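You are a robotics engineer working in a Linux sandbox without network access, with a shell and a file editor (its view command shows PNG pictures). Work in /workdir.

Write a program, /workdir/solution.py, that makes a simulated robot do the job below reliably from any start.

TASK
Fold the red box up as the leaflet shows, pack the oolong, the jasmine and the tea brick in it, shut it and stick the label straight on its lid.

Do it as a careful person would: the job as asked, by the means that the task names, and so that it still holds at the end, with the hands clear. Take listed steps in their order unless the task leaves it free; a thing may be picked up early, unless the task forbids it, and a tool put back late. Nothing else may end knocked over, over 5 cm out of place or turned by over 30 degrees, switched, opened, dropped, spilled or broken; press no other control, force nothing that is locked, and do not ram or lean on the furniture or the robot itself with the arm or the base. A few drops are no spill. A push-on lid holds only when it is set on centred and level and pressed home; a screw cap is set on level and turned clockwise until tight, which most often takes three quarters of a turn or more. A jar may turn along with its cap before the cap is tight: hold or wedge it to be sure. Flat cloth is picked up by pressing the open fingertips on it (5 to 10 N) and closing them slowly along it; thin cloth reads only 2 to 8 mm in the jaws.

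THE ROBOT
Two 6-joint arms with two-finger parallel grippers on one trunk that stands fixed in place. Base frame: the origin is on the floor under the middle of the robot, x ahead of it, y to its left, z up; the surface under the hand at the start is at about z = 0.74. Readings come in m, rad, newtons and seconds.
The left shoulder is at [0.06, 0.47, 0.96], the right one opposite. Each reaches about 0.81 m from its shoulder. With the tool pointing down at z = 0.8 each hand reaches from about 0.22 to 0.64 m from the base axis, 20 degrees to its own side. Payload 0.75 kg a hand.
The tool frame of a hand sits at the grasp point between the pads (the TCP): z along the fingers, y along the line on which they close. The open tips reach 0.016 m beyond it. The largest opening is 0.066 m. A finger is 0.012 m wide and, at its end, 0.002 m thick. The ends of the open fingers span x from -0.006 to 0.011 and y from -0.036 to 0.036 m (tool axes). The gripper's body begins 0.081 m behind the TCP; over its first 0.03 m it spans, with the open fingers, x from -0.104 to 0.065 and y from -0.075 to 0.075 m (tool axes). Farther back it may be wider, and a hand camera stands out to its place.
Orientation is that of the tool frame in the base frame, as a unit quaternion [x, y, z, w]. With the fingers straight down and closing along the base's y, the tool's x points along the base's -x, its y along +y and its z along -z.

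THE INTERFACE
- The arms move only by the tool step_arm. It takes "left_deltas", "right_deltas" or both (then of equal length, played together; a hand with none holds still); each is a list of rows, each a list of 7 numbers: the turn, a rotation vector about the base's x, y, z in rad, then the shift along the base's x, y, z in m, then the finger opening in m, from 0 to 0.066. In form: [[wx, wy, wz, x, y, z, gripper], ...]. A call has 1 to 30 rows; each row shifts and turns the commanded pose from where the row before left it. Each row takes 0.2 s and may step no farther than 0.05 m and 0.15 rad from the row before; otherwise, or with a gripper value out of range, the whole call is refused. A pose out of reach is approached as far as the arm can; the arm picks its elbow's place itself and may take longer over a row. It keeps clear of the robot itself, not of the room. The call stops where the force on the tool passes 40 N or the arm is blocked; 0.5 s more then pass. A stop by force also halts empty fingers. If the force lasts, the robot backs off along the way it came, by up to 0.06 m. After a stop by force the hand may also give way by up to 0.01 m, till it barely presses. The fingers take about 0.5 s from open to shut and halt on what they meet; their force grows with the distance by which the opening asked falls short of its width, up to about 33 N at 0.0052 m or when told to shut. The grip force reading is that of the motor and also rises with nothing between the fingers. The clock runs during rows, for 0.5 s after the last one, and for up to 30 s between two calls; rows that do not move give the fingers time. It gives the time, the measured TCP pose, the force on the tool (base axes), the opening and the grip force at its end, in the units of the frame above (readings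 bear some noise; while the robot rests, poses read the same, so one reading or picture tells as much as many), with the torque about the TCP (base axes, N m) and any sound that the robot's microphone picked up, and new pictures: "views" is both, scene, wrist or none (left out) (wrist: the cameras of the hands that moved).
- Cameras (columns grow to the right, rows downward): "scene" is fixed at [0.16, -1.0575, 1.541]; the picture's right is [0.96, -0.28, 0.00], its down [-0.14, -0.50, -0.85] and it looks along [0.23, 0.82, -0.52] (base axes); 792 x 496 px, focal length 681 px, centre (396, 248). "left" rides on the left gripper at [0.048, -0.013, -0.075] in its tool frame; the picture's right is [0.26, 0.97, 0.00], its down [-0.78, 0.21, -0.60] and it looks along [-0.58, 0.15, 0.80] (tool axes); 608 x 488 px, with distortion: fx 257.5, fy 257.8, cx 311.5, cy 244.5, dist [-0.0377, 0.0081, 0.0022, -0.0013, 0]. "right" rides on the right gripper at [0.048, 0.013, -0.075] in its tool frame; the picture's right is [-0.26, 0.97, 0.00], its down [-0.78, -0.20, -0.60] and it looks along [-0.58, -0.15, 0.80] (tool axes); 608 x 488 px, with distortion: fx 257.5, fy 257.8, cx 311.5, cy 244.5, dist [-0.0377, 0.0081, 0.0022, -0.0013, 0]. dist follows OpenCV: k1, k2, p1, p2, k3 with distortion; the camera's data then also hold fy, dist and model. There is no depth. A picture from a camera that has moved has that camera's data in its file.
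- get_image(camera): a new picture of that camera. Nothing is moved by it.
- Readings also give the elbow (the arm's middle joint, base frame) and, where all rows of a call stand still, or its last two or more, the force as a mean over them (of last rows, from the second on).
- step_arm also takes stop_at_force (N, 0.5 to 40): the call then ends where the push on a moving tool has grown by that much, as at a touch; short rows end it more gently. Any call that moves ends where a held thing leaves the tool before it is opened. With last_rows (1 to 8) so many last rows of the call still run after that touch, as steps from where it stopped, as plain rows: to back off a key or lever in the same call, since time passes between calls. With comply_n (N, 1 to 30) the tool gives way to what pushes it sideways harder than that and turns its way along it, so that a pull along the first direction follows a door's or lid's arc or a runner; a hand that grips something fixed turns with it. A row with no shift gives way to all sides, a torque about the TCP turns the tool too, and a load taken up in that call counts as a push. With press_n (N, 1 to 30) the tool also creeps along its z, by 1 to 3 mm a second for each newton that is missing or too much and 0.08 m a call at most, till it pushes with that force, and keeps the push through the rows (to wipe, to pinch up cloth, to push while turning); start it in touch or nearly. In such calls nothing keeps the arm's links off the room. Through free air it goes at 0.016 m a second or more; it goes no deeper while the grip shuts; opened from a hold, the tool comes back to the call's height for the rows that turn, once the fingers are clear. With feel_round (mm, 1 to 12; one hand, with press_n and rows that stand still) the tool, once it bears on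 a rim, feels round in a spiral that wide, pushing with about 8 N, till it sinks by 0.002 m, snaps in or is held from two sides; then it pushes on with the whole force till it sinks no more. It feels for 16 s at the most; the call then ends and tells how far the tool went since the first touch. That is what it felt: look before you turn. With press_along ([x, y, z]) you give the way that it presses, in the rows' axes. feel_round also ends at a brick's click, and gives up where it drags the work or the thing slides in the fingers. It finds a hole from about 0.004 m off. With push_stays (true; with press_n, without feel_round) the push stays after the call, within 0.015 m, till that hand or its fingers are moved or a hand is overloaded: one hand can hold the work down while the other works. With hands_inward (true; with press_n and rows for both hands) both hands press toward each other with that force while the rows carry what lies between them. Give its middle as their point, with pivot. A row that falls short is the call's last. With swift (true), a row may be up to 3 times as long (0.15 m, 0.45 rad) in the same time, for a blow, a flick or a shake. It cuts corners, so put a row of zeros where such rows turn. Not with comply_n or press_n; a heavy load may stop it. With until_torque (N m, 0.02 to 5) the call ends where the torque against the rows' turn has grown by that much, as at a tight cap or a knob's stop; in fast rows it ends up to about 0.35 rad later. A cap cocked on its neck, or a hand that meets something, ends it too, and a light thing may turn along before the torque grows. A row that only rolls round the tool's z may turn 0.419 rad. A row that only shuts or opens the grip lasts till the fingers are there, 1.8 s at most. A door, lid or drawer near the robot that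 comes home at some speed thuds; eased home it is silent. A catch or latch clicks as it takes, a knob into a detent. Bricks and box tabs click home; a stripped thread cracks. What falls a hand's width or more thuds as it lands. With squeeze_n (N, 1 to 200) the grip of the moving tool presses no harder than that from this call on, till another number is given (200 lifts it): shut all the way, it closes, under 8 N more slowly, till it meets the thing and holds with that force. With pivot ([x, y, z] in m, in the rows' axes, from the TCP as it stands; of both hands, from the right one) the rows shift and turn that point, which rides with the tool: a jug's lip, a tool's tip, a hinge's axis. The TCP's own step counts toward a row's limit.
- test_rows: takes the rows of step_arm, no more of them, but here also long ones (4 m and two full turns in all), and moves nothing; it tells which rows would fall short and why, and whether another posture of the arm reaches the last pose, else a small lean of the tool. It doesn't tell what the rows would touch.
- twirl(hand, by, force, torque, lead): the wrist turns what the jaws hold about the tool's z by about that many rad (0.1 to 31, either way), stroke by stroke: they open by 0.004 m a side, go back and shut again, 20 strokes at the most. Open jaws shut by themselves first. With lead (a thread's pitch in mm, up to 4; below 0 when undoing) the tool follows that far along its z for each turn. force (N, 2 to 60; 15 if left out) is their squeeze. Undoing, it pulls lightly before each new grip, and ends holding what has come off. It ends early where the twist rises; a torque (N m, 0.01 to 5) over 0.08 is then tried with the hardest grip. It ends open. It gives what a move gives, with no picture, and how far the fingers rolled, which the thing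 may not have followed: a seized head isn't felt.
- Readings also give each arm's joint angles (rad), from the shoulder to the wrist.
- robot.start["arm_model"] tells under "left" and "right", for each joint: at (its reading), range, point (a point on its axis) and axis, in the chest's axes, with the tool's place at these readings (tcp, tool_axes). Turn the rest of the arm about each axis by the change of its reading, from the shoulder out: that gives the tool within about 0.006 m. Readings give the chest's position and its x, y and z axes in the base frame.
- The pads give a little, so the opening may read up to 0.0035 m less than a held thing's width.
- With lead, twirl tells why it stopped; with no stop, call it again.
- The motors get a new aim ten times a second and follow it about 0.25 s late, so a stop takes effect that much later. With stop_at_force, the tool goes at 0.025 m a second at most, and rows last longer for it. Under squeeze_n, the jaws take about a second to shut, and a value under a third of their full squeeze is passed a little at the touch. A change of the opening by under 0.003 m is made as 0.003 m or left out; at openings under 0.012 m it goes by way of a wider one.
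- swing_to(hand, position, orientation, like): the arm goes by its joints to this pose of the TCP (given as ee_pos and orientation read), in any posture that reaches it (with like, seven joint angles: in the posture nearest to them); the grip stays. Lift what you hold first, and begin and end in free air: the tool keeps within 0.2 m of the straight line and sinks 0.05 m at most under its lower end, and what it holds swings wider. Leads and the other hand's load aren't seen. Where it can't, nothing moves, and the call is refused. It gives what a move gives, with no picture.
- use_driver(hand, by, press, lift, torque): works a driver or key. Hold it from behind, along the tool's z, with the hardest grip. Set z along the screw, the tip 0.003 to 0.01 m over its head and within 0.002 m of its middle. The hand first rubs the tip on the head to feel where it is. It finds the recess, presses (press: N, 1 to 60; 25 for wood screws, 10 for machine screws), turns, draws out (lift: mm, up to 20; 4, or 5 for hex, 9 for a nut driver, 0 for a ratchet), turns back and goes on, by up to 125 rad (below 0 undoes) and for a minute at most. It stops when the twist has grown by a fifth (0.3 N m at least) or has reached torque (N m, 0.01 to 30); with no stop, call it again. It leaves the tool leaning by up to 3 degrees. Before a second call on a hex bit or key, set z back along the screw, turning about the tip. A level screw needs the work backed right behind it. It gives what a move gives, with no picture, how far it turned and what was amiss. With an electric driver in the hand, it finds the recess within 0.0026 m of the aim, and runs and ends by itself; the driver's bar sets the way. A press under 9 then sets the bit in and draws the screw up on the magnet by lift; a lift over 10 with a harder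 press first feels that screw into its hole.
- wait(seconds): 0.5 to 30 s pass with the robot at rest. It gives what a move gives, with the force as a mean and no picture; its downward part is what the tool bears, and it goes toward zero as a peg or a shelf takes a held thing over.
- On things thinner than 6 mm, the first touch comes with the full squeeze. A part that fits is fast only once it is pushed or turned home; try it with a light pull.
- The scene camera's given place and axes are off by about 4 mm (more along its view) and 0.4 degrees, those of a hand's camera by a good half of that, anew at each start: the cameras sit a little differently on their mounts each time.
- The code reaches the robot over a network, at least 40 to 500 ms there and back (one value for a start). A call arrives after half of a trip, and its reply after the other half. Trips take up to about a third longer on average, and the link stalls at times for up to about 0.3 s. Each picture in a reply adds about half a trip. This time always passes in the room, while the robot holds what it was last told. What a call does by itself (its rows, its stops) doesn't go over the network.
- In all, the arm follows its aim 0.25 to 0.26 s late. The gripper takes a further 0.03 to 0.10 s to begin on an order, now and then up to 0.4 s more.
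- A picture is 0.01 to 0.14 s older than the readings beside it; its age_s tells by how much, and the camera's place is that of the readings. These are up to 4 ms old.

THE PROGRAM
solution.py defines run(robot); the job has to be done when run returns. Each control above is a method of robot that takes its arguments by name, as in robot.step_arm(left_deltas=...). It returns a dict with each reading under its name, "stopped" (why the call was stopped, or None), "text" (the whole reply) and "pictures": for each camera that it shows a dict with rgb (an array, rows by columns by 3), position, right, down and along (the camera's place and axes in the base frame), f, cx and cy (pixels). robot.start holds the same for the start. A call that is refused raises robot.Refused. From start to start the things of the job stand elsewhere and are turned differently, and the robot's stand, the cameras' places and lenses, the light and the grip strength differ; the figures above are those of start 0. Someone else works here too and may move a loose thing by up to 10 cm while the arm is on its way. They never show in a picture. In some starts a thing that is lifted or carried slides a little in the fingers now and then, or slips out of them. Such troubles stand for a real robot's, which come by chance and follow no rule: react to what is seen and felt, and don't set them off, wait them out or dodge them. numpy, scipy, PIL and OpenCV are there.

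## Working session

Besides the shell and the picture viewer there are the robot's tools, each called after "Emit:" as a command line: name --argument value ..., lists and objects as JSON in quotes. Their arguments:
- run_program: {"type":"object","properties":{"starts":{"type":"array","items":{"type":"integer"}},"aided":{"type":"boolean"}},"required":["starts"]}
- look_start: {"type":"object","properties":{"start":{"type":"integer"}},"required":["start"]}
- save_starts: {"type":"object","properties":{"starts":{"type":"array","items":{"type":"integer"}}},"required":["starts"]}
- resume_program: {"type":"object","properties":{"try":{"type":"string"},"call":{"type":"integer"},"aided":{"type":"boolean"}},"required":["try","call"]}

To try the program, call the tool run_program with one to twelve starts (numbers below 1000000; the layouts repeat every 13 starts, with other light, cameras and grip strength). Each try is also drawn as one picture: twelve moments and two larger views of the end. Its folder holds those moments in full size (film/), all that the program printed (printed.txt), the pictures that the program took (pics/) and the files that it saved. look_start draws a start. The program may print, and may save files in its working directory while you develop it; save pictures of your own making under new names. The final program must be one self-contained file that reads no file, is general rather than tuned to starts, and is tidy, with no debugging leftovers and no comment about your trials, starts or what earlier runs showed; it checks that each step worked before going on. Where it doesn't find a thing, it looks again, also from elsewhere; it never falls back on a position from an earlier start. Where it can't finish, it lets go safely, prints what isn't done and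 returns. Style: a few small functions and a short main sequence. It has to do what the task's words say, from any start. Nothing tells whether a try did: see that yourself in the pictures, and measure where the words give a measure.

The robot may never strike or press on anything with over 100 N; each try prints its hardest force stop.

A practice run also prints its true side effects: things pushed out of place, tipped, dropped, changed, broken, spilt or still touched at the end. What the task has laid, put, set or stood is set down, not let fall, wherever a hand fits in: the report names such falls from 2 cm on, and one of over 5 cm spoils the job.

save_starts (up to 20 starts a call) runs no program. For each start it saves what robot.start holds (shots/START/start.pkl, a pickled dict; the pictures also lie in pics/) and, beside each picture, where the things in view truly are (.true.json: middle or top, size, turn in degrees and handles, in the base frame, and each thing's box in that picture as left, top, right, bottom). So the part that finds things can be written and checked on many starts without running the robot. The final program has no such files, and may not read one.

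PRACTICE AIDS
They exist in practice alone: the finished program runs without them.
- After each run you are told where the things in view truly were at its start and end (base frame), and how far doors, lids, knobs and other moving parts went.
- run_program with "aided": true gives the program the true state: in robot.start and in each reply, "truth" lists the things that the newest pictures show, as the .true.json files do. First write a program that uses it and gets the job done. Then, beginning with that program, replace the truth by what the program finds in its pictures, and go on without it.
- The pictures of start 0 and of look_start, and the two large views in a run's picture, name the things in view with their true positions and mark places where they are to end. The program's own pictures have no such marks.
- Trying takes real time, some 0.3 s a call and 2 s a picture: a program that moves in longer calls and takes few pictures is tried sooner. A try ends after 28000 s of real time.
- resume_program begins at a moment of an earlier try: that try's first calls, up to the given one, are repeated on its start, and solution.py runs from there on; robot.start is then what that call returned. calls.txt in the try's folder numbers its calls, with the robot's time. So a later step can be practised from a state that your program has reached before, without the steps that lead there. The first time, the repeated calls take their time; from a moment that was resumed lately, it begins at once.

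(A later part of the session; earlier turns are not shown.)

```bash
cd /workdir && sed -n 2330,2718p solution.py
```

```text
def hold_lid(rig, arm):
    """Take the lid by its edge, set it upright and press the box on the table."""
    travel(rig, arm, lid_pose(arm, rig.ang['back'], 0.05, 75), [lid_pose(arm, 90, 0)])
    see(rig, arm, **loose(rig, 'back'))
    wall = rig.ang['back'] + rig.ang.get('lid', 0) * 0.4
    rig.move({arm: lid_pose(arm, wall, 0.05)}, step=0.015)
    rig.settle(arm)
    pinch(rig, arm, lid_pose(arm, wall, 0))
    rig.move({arm: [lid_pose(arm, wall, 0, push=2), lid_pose(arm, 90, 0, push=4)]}, free=False, step=0.008)
    rig.ang.update(back=90, lid=0)
    rig.loosen(0.003, 0.02)


def release_lid(rig, arm):
    """Let go of the lid."""
    rig.move({arm: [lid_pose(arm, 90, 0), lid_pose(arm, 90, 0.05), lid_pose(arm, 90, 0.05)]}, free=False)
    rig.move({arm: lid_pose(arm, 90, 0.05, 80)}, step=0.015)


def side_names(arm):
    """The three panels of the side wall on this arm's side."""
    return [own(arm, n) for n in ('outer', 'top', 'inner')]


def side_angles(rig, arm):
    """The folds of that side wall."""
    return [rig.ang.get(name, 0) for name in side_names(arm)]


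def catch_side(rig, arm):
    """Get a finger under the creased inner wall, sweep it upright and pinch it."""
    catch = [side_pose(arm, u, z, 6, w, 1) for u, z, w in CATCH]
    up = [side_grip(arm, *k) for k in RAISE]
    travel(rig, arm, raised(catch[0], 0.05), catch + up)
    see(rig, arm, **{own(arm, 'inner'): 4})
    rig.move({arm: raised(catch[0], 0.006)}, step=0.012)
    rig.settle(arm)
    rig.move({arm: catch}, step=0.005, free=False)
    pinch(rig, arm, up[0])
    rig.move({arm: up[1]}, free=False, step=0.01)


def retake_side(rig, arm):
    """Pinch the inner wall where it stands, and bend its own crease afresh."""
    grip = side_grip(arm, *side_angles(rig, arm), 56, 25)
    bent = side_grip(arm, 38, 3, 66, r=25)
    travel(rig, arm, backed(grip, 0.045), [grip, bent, side_grip(arm, *RAISE[-1])])
    rig.move({arm: grip}, step=0.01)
    rig.settle(arm)
    pinch(rig, arm, opened(grip, 0))
    rig.move({arm: bent}, free=False, step=0.008, hold=8)


def raise_side(rig, arm):
    """Bend the outer wall up by the inner one, let go and see how they stand."""
    (catch_side if side_angles(rig, arm)[0] < 18 else retake_side)(rig, arm)
    rig.move({arm: [side_grip(arm, *k) for k in RAISE[2:]]}, free=False, step=0.01)
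    rig.dwell(6)
    back = side_grip(arm, 58, 3, 24, r=24)
    rig.move({arm: [side_grip(arm, 72, 4, 18, r=23), back]}, free=False, step=0.012)
    rig.move({arm: opened(back, 0.05)}, free=False, hold=1)
    rig.move({arm: raised(opened(back, 0.05), 0.045)})
    views = [rig.look(arm)]
    folds = [{**rig.ang, **dict(zip(side_names(arm), k))} for k in grid((10, 1, 20), (55, 1, 40), 5.1)]
    rig.ang = max(folds, key=lambda ang: rig.match(views, rig.x[36:], ang))
    see(rig, arm, **dict(zip(side_names(arm), (4, 2, 6))))


def side_stands(rig, arm):
    """Whether the side wall reaches higher than the finger that is to roll it over, or is rolled already."""
    turns = np.cumsum(side_angles(rig, arm))
    return turns[2] > 110 or np.sin(np.radians(turns)) @ (51, 7, 50) > 84


def fork_side(rig, arm):
    """Push the side wall upright with one finger and roll its top over with the other."""
    see(rig, arm, **dict(zip(side_names(arm), (4, 4, 6))))
    way = [fork_pose(arm, u, z, width=width) for u, z, width in FORK]
    travel(rig, arm, raised(backed(way[0], 0.008), 0.02), way)
    rig.move({arm: way[0]})
    rig.settle(arm)
    rig.move({arm: way[1:]}, free=False, step=0.008)
    rig.move({arm: [fork_pose(arm, 94, 28, push=(-1, 0, -2)), fork_pose(arm, 94, 23, push=(-1, 0, -3))]}, free=False,
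             step=0.004)
    rig.ang.update(zip(side_names(arm), (90, 25, 85)))


def latch_side(rig, arm):
    """The other hand eases the inner wall upright; pressing the ridge down then sinks the tab into its slot."""
    other = rig.other(arm)
    presses = [fork_pose(arm, 94, 20, push=(-1, 0, -min(down, 15))) for down in range(3, 25)]
    eased = fork_pose(arm, 94, rig.local(arm.tip()[0])[2] - 13, push=(-1, 0, 0))
    away = [fork_pose(arm, 102, 38), fork_pose(arm, 150, 55)]
    way = [poke_pose(other, *k) for k in POKE]
    travel(rig, other, raised(way[0], 0.03), way)
    see(rig, other)
    way = [poke_pose(other, *k) for k in POKE]
    unloaded = other.width
    rig.clicked = False
    rig.move({other: way[:3]}, free=False, step=0.007)
    if other.error()[2] > 0.012:
        raise Failed('something is in the way inside the box')
    rig.move({arm: eased}, free=False, step=0.003)
    for reach in (84, 87, 90):
        rig.move({other: way[3:]}, free=False, step=0.005)
        if other.error()[2] > 0.012:
            raise Failed('the box has tipped')
        for u in range(69, reach + 1, 3):
            poke = poke_pose(other, u, 19.5 + (u - 66) / 5, 2)
            rig.move({other: poke}, free=False, step=0.002)
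            if other.width < unloaded - 0.0018:
                break
        rig.move({arm: [*presses, eased], other: [poke] * 17 + [poke_pose(other, 58, 23)]}, free=False, step=0.006)
        if rig.clicked:
            break
    rig.move({arm: away}, free=False, step=0.01)
    rig.move({other: poke_pose(other, 45, 100)}, free=False, step=0.015)
    rig.ang.update(zip(side_names(arm), (75, 70, 75)))


# The folds of a latched side wall.
LATCHED = 89.5, 93, 86


def side_latched(rig, arm):
    """Look down on a side wall and see which fits it best: latched, rolled but loose, or only raised."""
    names = side_names(arm)
    free = dict(zip(names, (8, 14, 14)))
    stand_back(rig, **free, **loose(rig, 'front', 'back'))
    travel(rig, arm, arm.pose((105, -60, 130), *att(-90, 2, 0), OPEN))
    views = [rig.look(b) for b in rig.arms]
    rest(rig, arm)

    def score(angles):
        rig.ang.update(zip(names, angles))
        return rig.search(views, rig.x[36:], free, 0.008)[0]

    rig.ang.update(zip(names, max((LATCHED, (52, 48, 55), (48, 3, 25)), key=score)))
    fit(rig, views, **free)
    return rig.ang[names[0]] > 80


def fold_side(rig, arm):
    """Raise a side wall, roll it over the ears and latch it."""
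    other = rig.other(arm)
    centre_box(rig)
    hold_lid(rig, other)
    for _ in range(3):
        if side_stands(rig, arm):
            break
        raise_side(rig, arm)
    fork_side(rig, arm)
    release_lid(rig, other)
    latch_side(rig, arm)


def fold_sides(rig):
    """Fold both side walls."""
    for arm in rig.arms[::-1]:
        if arm.name in rig.locked:
            continue
        insist(rig, f'the {arm.name} wall does not latch', lambda: fold_side(rig, arm), lambda: side_latched(rig, arm),
               4)
        rig.ang.update(zip(side_names(arm), LATCHED), front=90, back=90)
        rig.locked.append(arm.name)
    centre_box(rig)


# -------------------------------------------------------------------------------------- shutting

def hold_tuck(rig, arm):
    """Take the folded tuck flap between the pads and by it press the box on the table."""
    travel(rig, arm, tuck_grip(arm, 0.05, 55), [tuck_grip(arm, 0)])
    see(rig, arm)
    rig.move({arm: tuck_grip(arm, 0.05)}, step=0.012)
    rig.settle(arm)
    rig.ang['tuck'] = 45
    pinch(rig, arm, tuck_grip(arm, 0))
    rig.ang['tuck'] = 66
    rig.move({arm: tuck_grip(arm, 0, push=4)}, free=False)


def release_tuck(rig, arm):
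    """Let go of the tuck flap."""
    rig.move({arm: [tuck_grip(arm, 0), tuck_grip(arm, 0.05), tuck_grip(arm, 0.05)]}, free=False)
    rig.move({arm: tuck_grip(arm, 0.05, 60)})


def push_tuck(rig):
    """Fold the tuck flap only so far that it keeps the spring with which it later holds the lid shut."""
    left, right = rig.arms
    hold_lid(rig, right)
    push_round(rig, left, lambda *angles: flap_poses(left, 'tuck', (25, 236), angles, TUCK_LEAN), 'tuck', 0.035, 120)
    release_lid(rig, right)


def push_wing(rig, arm):
    """Fold in the lid's wing on this arm's side."""
    other = rig.other(arm)
    hold_tuck(rig, other)
    push_round(rig, arm, lambda *angles: flap_poses(arm, 'wingR', (117, 166), angles, WING_LEAN), own(arm, 'wing'),
               0.013)
    rest(rig, arm)
    release_tuck(rig, other)


def check_wings(rig):
    """Stand back and see whether a wing that was pushed still stands out."""
    rest(rig, *rig.arms)
    views = [rig.look(arm) for arm in rig.arms]
    fit(rig, views)
    for name in ('wingL', 'wingR'):
        flat, now = (rig.search(views, rig.x[36:], {}, 0.002, {name: angle})[0] for angle in (0, rig.ang.get(name, 0)))
        if flat > now + 0.01:
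            rig.ang[name] = 0


def fold_flaps(rig):
    """The tuck flap first, since the lid is then held by it for the wings."""
    pushes = {'tuck': lambda: push_tuck(rig), 'wingL': lambda: push_wing(rig, rig.left),
              'wingR': lambda: push_wing(rig, rig.right)}
    for _ in range(9):
        centre_box(rig)
        unfolded = [name for name in pushes if rig.ang.get(name, 0) < 60]
        if not unfolded:
            return
        attempt(rig, pushes[unfolded[0]])
        check_wings(rig)
    raise Failed('a flap of the lid does not fold in')


def crease_lid(rig):
    """Pinch both wings flat, so that they stay in, and by them fold the lid most of the way down and back."""
    fold_flaps(rig)
    lid = rig.ang.get('lid', 0)

    def both(*k, **kw):
        return {arm: corner_pose(arm, *k, **kw) for arm in rig.arms}

    def pinched(lid, push=0.0):
        return {arm: (p[0], p[1], 0.0, p[3]) for arm, p in both(lid, 11.5, 26, push=push).items()}

    for arm in rig.arms:
        travel(rig, arm, corner_pose(arm, lid, 45, away=50), [corner_pose(arm, k, 10, 22) for k in (0, 35, 70)])
    rig.move(both(lid, 45), step=0.012)
    for arm in rig.arms:
        rig.settle(arm)
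    rig.move(both(lid, 19, 29), free=False, step=0.005)
    rig.move(pinched(lid), free=False, hold=6, squeeze_n=8.5)
    missed = {own(arm, 'wing'): 40 for arm in rig.arms if arm.width < 0.003}
    rig.ang.update(missed)
    if missed:
        raise Failed('a wing is not between the fingers')
    rig.move(pinched(lid, 2.5), free=False)
    rig.move(pinched(25, 2.5), free=False, step=0.008)
    rig.move({arm: [pinched(k)[arm] for k in (48, 72)] for arm in rig.arms}, free=False, step=0.008)
    rig.move({arm: [pinched(k)[arm] for k in (50, 31)] for arm in rig.arms}, free=False, step=0.008)
    rig.move({arm: [corner_pose(arm, 31, 22, 28), corner_pose(arm, 30, 44, 38), corner_pose(arm, 28, 48, 38, away=60)]
              for arm in rig.arms},
             free=False, step=0.01, squeeze_n=200)
    rig.ang.update(lid=30, wingL=94, wingR=94)


def tuck_in(rig):
    """With the other hand behind the box, bend the tuck in, lead it behind the front wall and press the lid down."""
    left, right = rig.arms
    centre_box(rig)
    lid = rig.ang['lid']
    ajar = lid > 65

    def go(*way, **k):
        rig.move({left: [edge_pose(left, *w) for w in way]}, free=False, step=0.005, **k)

    first = (lid, 20, 62) if ajar else (lid, 40, 50)
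    travel(rig, right, raised(stop_pose(right, 12), 0.04), [stop_pose(right)])
    rig.move({right: [stop_pose(right, 10), stop_pose(right)]}, step=0.01)
    rig.settle(right)
    travel(rig, left, edge_pose(left, *first, 45),
           [edge_pose(left, *k) for k in ((63, 119, 31), (75, 106, 55), (90, 20, 62))[2 * ajar:]])
    rig.move({left: edge_pose(left, *first)}, step=0.012)
    rig.settle(left)
    if not ajar:
        go((lid + 3, 120, 30), hold=1)
        go((max(lid + 4, 56), 120, 30), (63, 119, 31))
        go((69, 114, 44), (75, 106, 55))
        go((76, 70, 60), (77, 40, 62))
    go((90, 20, 62))
    go((91, 20, 62, 0, 12), hold=2)
    rig.dwell(25 if ajar else 10)
    go((90, 20, 62))
    rig.move({left: edge_pose(left, 90, 20, 62, away=60),
              right: [stop_pose(right, 10), raised(stop_pose(right, 12), 0.05)]},
             free=False, step=0.008)
    rig.ang.update(lid=80, tuck=90, wingL=90, wingR=90)


def lid_shut(rig):
    """Look at the lid from low down at the side, where a gap shows best."""
    arm = rig.left
    stand_back(rig, lid=20)
    travel(rig, arm, arm.pose((175, -10, 55), *att(0, 35, 0), OPEN))
    views = [rig.look(arm)]
    rest(rig, arm)
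    _, _, ang = (max((rig.search(views, rig.x[36:], {'lid': 10}, 0.004, {'lid': lid}) for lid in (50, 70, 90)),
                     key=lambda found: found[0]))
    rig.ang['lid'] = 90 if ang['lid'] > 84 else ang['lid']
    return rig.ang['lid'] == 90


def press_lid(rig):
    """Tuck the lid in until it stays shut."""
    insist(rig, 'the lid does not stay shut', lambda: tuck_in(rig), lambda: lid_shut(rig))


def shut_lid(rig):
    """Crease the lid and shut it."""
    if rig.ang.get('lid', 0) <= 18:
        insist(rig, 'the lid does not bend', lambda: crease_lid(rig), lambda: stand_back(rig, lid=12)[0] > 18)
    press_lid(rig)


# ------------------------------------------------------------------------------------- labelling

# The label's u, v and turn on the lid, as the leaflet shows it.
LABEL_PLACE = np.array([22.0, 0.0, 0.0])

# The held label is aimed ahead by as much as it shifts when it is laid flat and let go.
LABEL_LEAD = np.array([3.0, 3.0, 0.0])


def label_error(rig, view, z, pitch):
    """How far the label lies from its place on the lid, in mm and degrees; None if it is not there."""
    rig.loosen(0.003, 0.02)
    rig.track(view)
    plan = plan_grid(LABEL_PLACE[:2], (65, 50), 1)
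    R, t = rig.box()
    points = np.dstack([plan, z - plan[..., 1] * np.tan(np.radians(pitch))]) @ R.T / 1000 + t
    white = (cv2.morphologyEx((sample(view.shades['pale'], view.project(points)) > 153).astype(np.uint8),
                              cv2.MORPH_OPEN, np.ones((2, 2))))
    outline = (max(cv2.findContours(white, cv2.RETR_EXTERNAL, cv2.CHAIN_APPROX_NONE)[0], key=cv2.contourArea,
                   default=None))
    if outline is None or cv2.contourArea(cv2.convexHull(outline)) < 1900:
        return None
    corners = cv2.boxPoints(cv2.minAreaRect(outline))[:, ::-1]
    du, dv = max(np.diff(corners, axis=0), key=np.linalg.norm)
    return np.r_[corners.mean(0) - (65.5, 50.5), np.degrees(wrap(2 * np.arctan2(dv, du)) / 2)]


def take_label(rig, arm):
    """Pinch the label's free edge, peel it off the feeder and bring it over the lid."""
    travel(rig, arm,
           finger_pose(arm, rig.things['label'][:2] + unit(homeward(arm, rig.things['label']))[:2] * 0.03, 0.22))
    if look_again(rig, 'label', [rig.look(arm)], 0.04) is None:
        seek(rig, arm, 'label')
    place = rig.things['label']
    lid = np.r_[rig.at(*LABEL_PLACE)[:2], rig.x[38]]

    def poses(pitch):
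        return [label_pose(place, 0.076, pitch, 0.03, 0.04), label_pose(place, 0.076, pitch, 0.03),
                label_pose(place, 0.08, pitch, 0, 0.012), label_pose(place, 0.095, pitch, 0, 0.05),
                label_pose(lid, 0.11, 32, 0)]

    way = (poses(max((16, 24, 32),
                     key=lambda pitch: min(merit(arm, poses(pitch), np.zeros((0, 3)), 0.03), 14) - pitch / 10)))
    travel(rig, arm, way[0], way[1:])
    rig.move({arm: way[1]}, step=0.008)
    rig.settle(arm)
    rig.move({arm: opened(way[1], 0)}, free=False, hold=3, squeeze_n=200)
    rig.move({arm: way[2]}, free=False, step=0.003)
    rig.move({arm: way[3]}, free=False, step=0.008)
    del rig.fixed['label']
    rig.move({arm: way[4]}, step=0.03)


def aim_label(rig, arm):
    """Hold the label square over its place, as the other hand's camera sees it; returns the hand's aim."""
    other = rig.other(arm)
    aim = LABEL_PLACE + LABEL_LEAD
    travel(rig, other, press_pose(other, 10, 10, 130, grip=OPEN))
    for _ in range(4):
        place = np.r_[rig.at(*aim[:2])[:2], rig.x[38] + np.radians(aim[2])]
        rig.move({arm: label_pose(place, 0.087, 32, 0)}, step=0.01)
        rig.settle(arm)
        error = label_error(rig, rig.look(other), rig.local(arm.tip()[0])[2] - 13, 33)
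        if error is None or np.abs(error - LABEL_LEAD).max() < 1.5:
            break
        aim -= error - LABEL_LEAD
```

```bash
cd /workdir && grep -n "PANELS *|=" -A3 vis.py; grep -n "rig.fixed\['leaflet'\]\|g.fixed\['leaflet'\]" -B1 -A2 scan.py; grep -n "^STEPS" -A32 job.py; grep -n "^at=\|,at=\| at=" docs.py | cut -c1-200; grep -n "def at(" -A2 core.py; grep -n "def plan" -A24 core.py | grep -n "fine"
```

```text
17:PANELS|={name+hand:(parent+hand if parent in _SIDE else parent,(sign*u,0),(0,-sign,0),poly if sign>0 else _mirror(poly)) for name,(parent,u,poly) in _SIDE.items() for sign,hand in ((1,'R'),(-1,'L'))}
18-def panel_poses(ang):
19-    T={}
20-    for n,(par,piv,axis,_) in PANELS.items():
56-    views=find_blank(g); g.edge,g.free,foot=map_table(views)
57:    if len(foot): g.fixed['leaflet']=np.vstack([np.c_[foot[::3]+(back,0),np.full(len(foot[::3]),TABLE+z)] for back,z in [(z*.3,z) for z in np.arange(0,.3,.02)]+[(b,0) for b in np.arange(.1,.3,.02)]])
58-    for stations in ((),FURTHER):
59-        if stations: views+=tour(g,stations)
357:STEPS=(('finding the things',survey),('placing the blank',place_blank),('creasing the flaps',crease_flaps),('raising the long walls',raise_walls),
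358-       ('folding the ears in',fold_ears),('rolling the side walls in',fold_sides),('packing the tea',pack_tea),('folding the flaps of the lid',fold_flaps),
359-       ('shutting the lid',shut_lid),('sticking the label on',stick_label))
360-def persist(g,step):
361-    """Do a step; if it fails, let go, look at the box afresh and take it up once more."""
362-    try: step(g)
363-    except Failed:
364-        for a in g.arms: back_off(g,a)
365-        if g.goal is not None: stand_back(g)
366-        step(g)
367-def run(robot):
368-    g=Rig(robot)
369-    for k,(what,step) in enumerate(STEPS):
370-        try: persist(g,step)
371-        except Failed as reason:
372-            for a in g.arms: back_off(g,a)
373-            print(f'Stopped while {what}: {reason}. Not done: '+', '.join(name for name,_ in STEPS[k:]))
374-            return
375-    print('The box is folded, packed, shut and labelled.')
55:at="A place on the box, with u toward this arm's side.",dir='A direction in the same axes.',pose='A pose on the box, from the directions in which the back of the hand and its camera lie.',
134:    def at(s,u,v,w): return s.rig.at(-s.side*u,v,w)
135-    def dir(s,u,v,w): return s.rig.box()[0]@unit([-s.side*u,v,w])
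136-    def pose(s,point,back,camera,grip=None,push=(0,0,0)):
--
185:    def at(s,u,v,w=0.):
186-        R,t=s.box()
187-        return t+R@np.array([u,v,w])/1000-UP*CARD/2
10:80-                fine=[s.tip(q+(end-q)*f) for f in np.linspace(0,1,n+1)]
11:81-                n=int(np.ceil(n*max(1,max(np.linalg.norm(logm(a[1]@b[1].T)) for a,b in zip(fine,fine[1:]))/turn)))
```

```bash
cd /workdir && sed -n 700,1130p solution.py
```

```text
        """The pixels of points given in the base frame."""
        return self.pix((np.asarray(P) - self.p) @ self.R)


def sample(img, px):
    """The values of an image at the given pixels."""
    return (cv2.remap(img, px[..., 0].astype(np.float32), px[..., 1].astype(np.float32), cv2.INTER_LINEAR,
                      borderMode=cv2.BORDER_REPLICATE))


def silhouette(view, Q, N):
    """The pixels that the box covers, from its edge points Q and normals N in the camera's axes."""
    m = np.zeros((view.h, view.w), np.uint8)
    for side in (-1, 0, 1):
        q = Q + side * N * CARD / 2
        px = np.clip(view.pix(q) * 8, -100000.0, 100000.0).astype(np.int32)
        for k in range(len(PANELS)):
            a = px[(SK == k) & (q[:, 2] > 0.01)]
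            if len(a) > 2:
                cv2.fillPoly(m, [a], 1, shift=3)
    return m


def edge_matches(view, A, o, ang, reach):
    """For the points of the model's outline, the nearest red edge within reach pixels."""
    P, T, N = model_points(ang)
    Q, T, N = P @ A.T + o, T @ A.T, N @ A.T
    px = view.pix(Q)
    t = view.pix(Q + T * 0.001) - px
    t /= np.linalg.norm(t, axis=1)[:, None] + 1e-09
    n = np.c_[t[:, 1], -t[:, 0]]
    n *= -np.sign(((view.pix(Q + np.cross(N, T) * 0.001) - px) * n).sum(1))[:, None]
    side = np.sign(((view.pix(Q + N * 0.001) - px) * n).sum(1))
    px = view.pix(Q + side[:, None] * N * CARD / 2)
    i = np.flatnonzero((Q[:, 2] > 0.02) & (px > 3).all(1) & (px < [view.w - 4, view.h - 4]).all(1))
    if len(i):
        i = (i[sample(silhouette(view, Q, N).astype(np.float32),
                      px[i, None] + n[i, None] * np.array([2.2, 3.5, 5.0])[:, None]).max(1)
               < 0.3])
    if len(i) == 0:
        return i, side[i], n[i], px[i]
    d = np.arange(-reach - 4, reach + 4.1, 1.0)
    line = px[i, None] + n[i, None] * d[:, None]
    red = sample(view.redness, line)
    lit = ((sample(view.lit, line) > 0) & (sample(view.hidden, line) == 0) & (line > 0).all(2)
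           & (line < [view.w - 1, view.h - 1]).all(2))
    a, b = red[:, :-8], red[:, 8:]
    slope = np.maximum(red[:, 3:-5] - red[:, 5:-3], 0)
    good = ((np.maximum(a, red[:, 2:-6]) > 0.5) & (np.minimum(b, red[:, 6:-2]) < 0.36) & (a > 0.36) & lit[:, :-8]
            & lit[:, 8:])
    score = np.where(good, slope / (1 + (d[4:-4] / reach) ** 2), 0)
    j = score.argmax(1)
    found = score.max(1) > 0.04
    w = np.where(np.abs(np.arange(score.shape[1]) - j[:, None]) <= 2, slope ** 2, 0) + 1e-12
    off = (w * d[4:-4]).sum(1) / w.sum(1)
    i, off = i[found], off[found]
    return i, side[i], n[i], px[i] + n[i] * off[:, None]


def fit_box(view, A0, o0, S, ang, free):
    """From the red outline: the shift of the box in the camera's axes, its covariance and the folds; or None."""
    names = list(free)
    x = np.zeros(6 + len(names))
    prior = np.zeros((len(x), len(x)))
    prior[:6, :6] = np.linalg.inv(S)
    prior[6:, 6:] = np.diag([free[n] ** (-2.0) for n in names])
    eps = np.r_[[1e-05] * 6, [0.001] * len(names)]

    def state(x):
        D = expm(x[:3])
        return D @ A0, D @ o0 + x[3:6], {**ang, **{n: ang.get(n, 0) + x[6 + k] for k, n in enumerate(names)}}

    for reach in (36, 28, 20, 14, 10, 7, 5, 4, 3):
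        i, side, n, tgt = edge_matches(view, *state(x), reach)
        if len(i) < 12:
            return None

        def res(x):
            A, o, a = state(x)
            P, _, N = model_points(a)
            return ((view.pix((P[i] + side[:, None] * N[i] * CARD / 2) @ A.T + o) - tgt) * n).sum(1)

        r0 = res(x)
        J = np.stack([(res(x + d) - r0) / e for e, d in zip(eps, np.diag(eps))], 1)
        dx = np.zeros(len(x))
        for it in range(5):
            c = max(0.8, reach / (2 + it))
            w = 1 / (1 + ((r0 + J @ dx) / c) ** 2) ** 2 / (c * c * 8)
            H = J.T @ (J * w[:, None]) + prior
            dx = -np.linalg.solve(H, J.T @ (w * r0) + prior @ x)
        x = x + dx
        r = r0 + J @ dx
    return (x[:6], np.linalg.inv(H)[:6, :6], state(x)[2]) if (np.abs(r) < 1.5).sum() >= 15 else None


def _corners(poly, step=20.0):
    """An outline in mm as closely spaced points in m."""
    P = np.array(poly, float)
    return np.vstack([np.linspace(a, b, int(np.linalg.norm(b - a) / step) + 1, endpoint=False)
                      for a, b in zip(P, np.roll(P, -1, 0))]) / 1000


CORNERS = {n: _corners(p[3]) for n, p in PANELS.items()}


def cover(view, A, o, poses):
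    """The box as this view would show it, at a quarter of the picture's size."""
    m = np.zeros(view.kind.shape, np.uint8)
    Q = np.vstack([CORNERS[n] @ R[:, :2].T + t for n, (R, t) in poses.items()]) @ A.T + o
    px = np.clip((view.pix(Q) - 1.5) * 2, -100000.0, 100000.0).astype(np.int32)
    k = 0
    for C in CORNERS.values():
        a = px[k:k + len(C)][Q[k:k + len(C), 2] > 0.01]
        k += len(C)
        if len(a) > 2:
            cv2.fillPoly(m, [a], 1, shift=3)
    return m


# --------------------------------------------------------------------------------- keeping clear

def grid(lo, hi, step):
    """Points that fill a block from lo to hi, at most step apart."""
    return (np.stack(np.meshgrid(*[np.linspace(a, b, int((b - a) / step) + 2 if b > a else 1) for a, b in zip(lo, hi)],
                                 indexing='ij'),
                     -1).reshape(-1, len(lo)))


def _sheet(poly):
    """Points that cover a panel."""
    P = np.array(poly, np.float32)
    inner = [p for p in grid(P.min(0), P.max(0), 16) if cv2.pointPolygonTest(P, tuple(map(float, p)), True) > 4]
    return np.vstack([_corners(poly, 8.0), np.reshape(inner, (-1, 2)) / 1000])


SHEETS = {n: _sheet(p[3]) for n, p in PANELS.items()}
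CUBE = grid((-1, -1, -1), (1, 1, 1), 3)


def hand_parts(side, width):
    """Middles and half sizes of the blocks that enclose a hand, in its tool axes; the fingers come last."""
    h = width * 500
    B = [(-22, 22, -75, 75, -105, -81), (-28, 28, -32, 32, -215, -105), (-104, -22, -22, 22, -135, -84),
         (22, 65, -13 * side - 14, -13 * side + 14, -98, -70)]
    for x0, x1, t, z0, z1 in ((-20, 20, 34, -81, -55), (-16, 17, 26, -55, -30), (-12, 15, 17, -30, -9),
                              (-7, 12, 10, -9, 6), (-3, 10, 4, 6, 16)):
        B += [(x0, x1, h, h + t, z0, z1), (x0, x1, -h - t, -h, z0, z1)]
    B = np.reshape(B, (-1, 3, 2)) / 1000
    return B.mean(2), np.ptp(B, axis=2) / 2


def hand_points(arm, q, width):
    """Points that fill a hand at the joint angles q."""
    p, R = arm.tool(q)
    mid, half = hand_parts(arm.side, width)
    return p + np.vstack([m + grid(-h, h, 0.022) for m, h in zip(mid, half)]) @ R.T


def box_points(rig, ang, skip=()):
    """Points on the panels that stand up from the table."""
    Rb, tb = rig.box()
    P = [SHEETS[n] @ R[:, :2].T + t for n, (R, t) in panel_poses(ang).items()
         if n not in skip and (R[2, 2] < 0.999 or t[2] > 0.002)]
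    return np.vstack([np.zeros((0, 3)), *P]) @ Rb.T + tb


def gaps(arm, q, width, points):
    """How far each block of the hand stays from the points, the table and the robot's own platform."""
    p, R = arm.tool(q)
    mid, half = hand_parts(arm.side, width)
    L = (points - p) @ R
    L = L[(np.abs(L + [0.02, 0, 0.1]) < [0.15, 0.14, 0.18]).all(1)]
    C = p + (mid[:, None] + half[:, None] * CUBE) @ R.T
    d = np.minimum(C[..., 2] - TABLE, np.maximum(C[..., 0] - 0.174, C[..., 2] - 0.856)).min(1)
    if len(L):
        d = np.minimum(d, np.linalg.norm(np.maximum(np.abs(L[:, None] - mid) - half, 0), axis=2).min(0))
    return np.minimum(d, 0.06)


def obstacles(rig, arm):
    """Points on all that this hand must not touch."""
    other = rig.other(arm)
    return np.vstack([box_points(rig, rig.ang), hand_points(other, other.q, other.width), *rig.fixed.values()])


def flipped(q):
    """The same tool pose with the wrist turned over."""
    return np.r_[q[:3], wrap(q[3] + np.pi), -q[4], wrap(q[5] + np.pi)]


def turns_over(qa, qb):
    """Whether the wrist passes its straight position between two postures."""
    return qa[4] * qb[4] < 0 or (min(abs(qa[4]), abs(qb[4])) < 0.25 and abs(qa[3] - qb[3]) > 0.5)


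def aloof(q):
    """The posture with the same wrist angles, but high up by the arm's own shoulder."""
    return np.r_[0.6, -0.1, 1.4, q[3:]]


def waypoints(arm, goal):
    """Postures by way of which a hand may get from where it is to goal."""
    nodes = [arm.aim, goal]
    for q in (arm.aim, goal):
        p, R = arm.tip(q)
        home = unit(homeward(arm, p))
        nodes += [arm.solve(p + d, R, q)
                  for d in (UP * 0.05, UP * 0.12, -R[:, 2] * 0.07, (-0.03, 0, 0.04), UP * 0.08 + home * 0.08,
                            UP * 0.16 + home * 0.12)]
    nodes += [np.array([q0, -0.1, 1.5, 0, q4, 0]) for q0 in (0.4, 0.8) for q4 in (1.2, 0.5, -0.5)]
    nodes += [aloof(arm.aim), aloof(goal)]
    return [q for q in nodes if q is not None]


def shortest(cost, free):
    """The cheapest chain from node 0 to node 1 all of whose steps are free, or None."""
    known = set()
    while True:
        length, before = dijkstra(np.where(np.isfinite(cost), cost, 0), indices=0, return_predecessors=True)
        if np.isinf(length[1]):
            return None
        chain = [1]
        while chain[0]:
            chain.insert(0, before[chain[0]])
        for step in zip(chain, chain[1:]):
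            if step not in known and (not free(*step)):
                cost[step] = np.inf
                break
            known.add(step)
        else:
            return chain


def route(rig, arm, goal, width):
    """The shortest chain of joint moves to goal, by way of raised poses, that keeps clear of everything."""
    points = obstacles(rig, arm)
    width = max(width, arm.grip)

    def gap(q):
        d = gaps(arm, q, width, points).min()
        p = arm.tip(q)[0]
        return min(d, p[2] - TABLE - 0.03, np.linalg.norm(points - p, axis=1).min() - arm.load) if arm.load else d

    nodes = np.array(waypoints(arm, goal))
    room = [gap(q) for q in nodes]

    def free(i, j):
        qa, qb = nodes[i], nodes[j]
        n = int(np.abs(qb - qa) @ [30, 30, 20, 10, 12, 6]) + 2
        want = margin + 0.018 * turns_over(qa, qb)
        return (all(gap(qa + (qb - qa) * k / n) > min(want, room[i] + growth * k, room[j] + growth * (n - k)) - 0.004
                    for k in range(1, n)))

    for margin, growth in ((0.022, 0.002), (0.014, 0.001), (0.008, 0)):
        cost = np.abs(nodes[:, None] - nodes) @ [3, 3, 2, 1, 1, 0.5] + 0.3
        cost[:, [k > 1 and d < margin for k, d in enumerate(room)]] = np.inf
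        if (chain := shortest(cost, free)):
            return nodes[chain[1:]]
    raise Failed(f'the {arm.name} hand finds no free way')


def go_to(rig, arm, goal, width):
    """Follow the route to a posture; returns False if the robot refuses a swing on it."""
    way = []

    def run():
        if way:
            rig.move({arm: [(*arm.tip(q), width, np.zeros(3), q) for q in way]}, step=0.045, turn=0.14, joint=True)
        way.clear()

    for q in route(rig, arm, goal, width):
        if arm.adrift or turns_over(way[-1] if way else arm.aim, q):
            run()
            if not arm.swing(q):
                return False
        else:
            way.append(q)
    if not way and abs(arm.grip - width) > 0.002:
        way.append(goal)
    run()
    return True


def travel(rig, arm, pose, then=()):
    """Through free air to a pose, in a posture from which the hand can go on to the poses in then."""
    goal = arm.posture([pose, *then])
    width = arm.grip if pose[2] is None else pose[2]
    if not go_to(rig, arm, goal, width):
        arm.adrift = False
        if not all(go_to(rig, arm, q, width) for q in (aloof(arm.aim), aloof(goal), goal)):
            raise Failed(f'the {arm.name} arm finds no way round')
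    if np.linalg.norm(arm.error()) > 0.01:
        arm.swing(goal)


def ease(qs):
    """Degrees that the joints keep from their limits, a straight elbow and a straight wrist."""
    d = np.degrees(qs)
    return (min(d[:, 2].min() - 40, np.abs(d[:, 4]).min() - 10, (np.degrees(HI) - d)[:, [1, 2, 4]].min() * 1.5,
                (d - np.degrees(LO))[:, 4].min() * 1.5, 172 - np.abs(d[:, [3, 5]]).max()))


def merit(arm, poses, points, width):
    """The least margin, in mm or degrees, with which the hand can go through the poses."""
    options = arm.postures(poses)
    if not options:
        return -50.0
    qs = max(options, key=ease)
    d = np.array([gaps(arm, q, width, points) for q in qs]) * 1000
    return min(ease(qs), d[:, :4].min() - 4, d[:, 4:-4].min() + 8, d[:, -4:].min() + 14)


# -------------------------------------------------------------------------------- finding things

# Length, width and height of the top of each thing.
SIZE = {'oolong': (0.046, 0.046, 0.036), 'jasmine': (0.046, 0.046, 0.036), 'tea brick': (0.076, 0.032, 0.022),
        'label': (0.074, 0.046, 0.075)}
CELL = 0.005


def plan_grid(middle, half, cell):
    """The x and y of the cells of a plan."""
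    return (np.stack(np.meshgrid(*[m + cell * np.arange(-round(h / cell), round(h / cell) + 1)
                                   for m, h in zip(middle, half)],
                                 indexing='ij'),
                     -1))


PLAN = plan_grid((0.5, 0), (0.4, 0.7), CELL)


def plan_view(view, image, plan=PLAN, height=0.0):
    """The image as it lies on a level over the table, seen from above, and where the view shows that level."""
    Q = (np.dstack([plan, np.full(plan.shape[:2], TABLE + height)]) - view.p) @ view.R
    px = view.pix(Q)
    shown = ((Q[..., 2] > 0.04) & (px > 2).all(2) & (px < [view.w - 3, view.h - 3]).all(2)
             & (sample(view.hidden, px) == 0))
    return sample(image, px) * shown, shown.astype(np.float32)


def mosaic(views, shade, plan=PLAN, height=0.0):
    """The mean of a shade over the views that show each place; steep views from the hands count most."""
    total, weight = 0, 0.0001
    for view in views:
        image, shown = plan_view(view, view.shades[shade] / np.float32(255), plan, height)
        rise = view.p[2] - TABLE - height
        steep = ((rise ** 2 / (rise ** 2 + ((plan - view.p[:2]) ** 2).sum(2))).astype(np.float32) ** 2
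                 * (1 if view.arm else 0.15))
        total, weight = total + image * steep, weight + shown * steep
    return total / weight, weight


def ramp(x, lo, hi):
    """0 at lo, rising to 1 at hi."""
    return np.clip((x - lo) / (hi - lo), 0, 1).astype(np.float32)


def shade(view, inside):
    """How far each pixel is red, green, yellow, pale or wooden (0 to 255), judged against the wood in the picture."""
    light = np.log(view.smoothed() + 6)
    r, g, b = np.moveaxis(light, 2, 0)
    lit = view.bright > 42
    wooden = lit & (view.redness < 0.33) & (r > b + 0.1) & (r > g + 0.02) & (view.hidden == 0)
    table = np.median(light[wooden] if wooden.any() else light[0], 0)
    r, g, b = np.moveaxis(light - table, 2, 0)
    headroom = np.clip((np.log(261) - table) / 0.75, 0.4, 1)
    red, pale = ramp(view.redness, 0.3, 0.5) * lit, ramp(b / headroom[2], 0.35, 0.62)
    green = ramp(g - r, 0.2, 0.36) * ramp(g - b, -0.3, -0.15)
    yellow = ramp(g - b, 0.2, 0.42) * ramp(g - r, 0.3, 0.2) * ramp(g - r, -0.3, -0.15)
    glare = (ramp(g / headroom[1], 0.25, 0.45) * ramp(g - b, -0.18, 0.1) * ramp(g - r, 0.3, 0.2)
             * ramp(g - r, -0.02, 0.04))
    wood = ramp(np.abs(g - r), 0.12, 0.06) * ramp(np.abs(g - b), 0.2, 0.12) * ramp(np.abs(b), 0.7, 0.5)
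    contents = inside * (1 - wood)
    brick = np.maximum(pale, contents * lit * (1 - np.maximum.reduce([red, green, yellow])))
    shades = {'red': red, 'pale': pale, 'wood': wood, 'contents': contents, 'oolong': np.maximum(green, pale / 2),
              'jasmine': np.maximum(yellow, glare), 'tea brick': brick, 'label': pale}
    view.shades = {name: (255 * share).astype(np.uint8) for name, share in shades.items()}


def stamp(outlines, cell, n):
    """Outlines drawn into a square of cells around their origin."""
    m = np.zeros((2 * n + 1, 2 * n + 1), np.uint8)
    for C in outlines:
        cv2.fillPoly(m, [np.round((C / cell + n)[:, ::-1] * 8).astype(np.int32)], 255, shift=3)
    return m.astype(np.float32) / 255


def slide(image, kernel):
    """The mean of an image under a stamp, for each place of the stamp."""
    return cv2.filter2D(image, -1, kernel / kernel.sum(), borderType=cv2.BORDER_CONSTANT)


def turned(points, yaw):
    """Points in a plane, turned by yaw."""
    return np.asarray(points) @ rz(yaw)[:2, :2].T


def oblong(u0, u1, half):
    """The corners of a rectangle along u."""
    return np.array([(u0, -half), (u1, -half), (u1, half), (u0, half)])


def best_of(scores, plan):
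    """The highest score with its place and turn, from a picture of scores for each turn."""
    yaw = max(scores, key=lambda k: scores[k].max())
    return scores[yaw].max(), np.r_[plan.reshape(-1, 2)[scores[yaw].argmax()], yaw]


def spot_blank(views):
    """The score and place of the best match for the flat box."""
    red, weight = mosaic(views, 'red')
    votes = (2 * red - 1) * np.minimum(weight * 5, 1)
    return (best_of({yaw: slide(votes, stamp([turned(C, yaw) for C in CORNERS.values()], CELL, 55))
                     for yaw in np.radians(range(-180, 180, 5))},
                    PLAN))


def spot(views, name, plan, allowed=1.0, yaws=range(0, 180, 10)):
    """Where the top of a thing stands out most from what lies around it."""
    l, w, h = SIZE[name]
    cell = plan[1, 0, 0] - plan[0, 0, 0]
    n = int(0.06 / cell)
    rim = 0.008
    image, weight = mosaic(views, name, plan, h)
    shown = np.minimum(weight * 8, 1)

    def contrast(top, inner, outer):
        inside = stamp([top], cell, n)
        ring = stamp([outer], cell, n) - stamp([inner], cell, n)
        return slide(image * shown, inside) - slide(image * shown, ring) / (slide(shown, ring) + 0.05)
```

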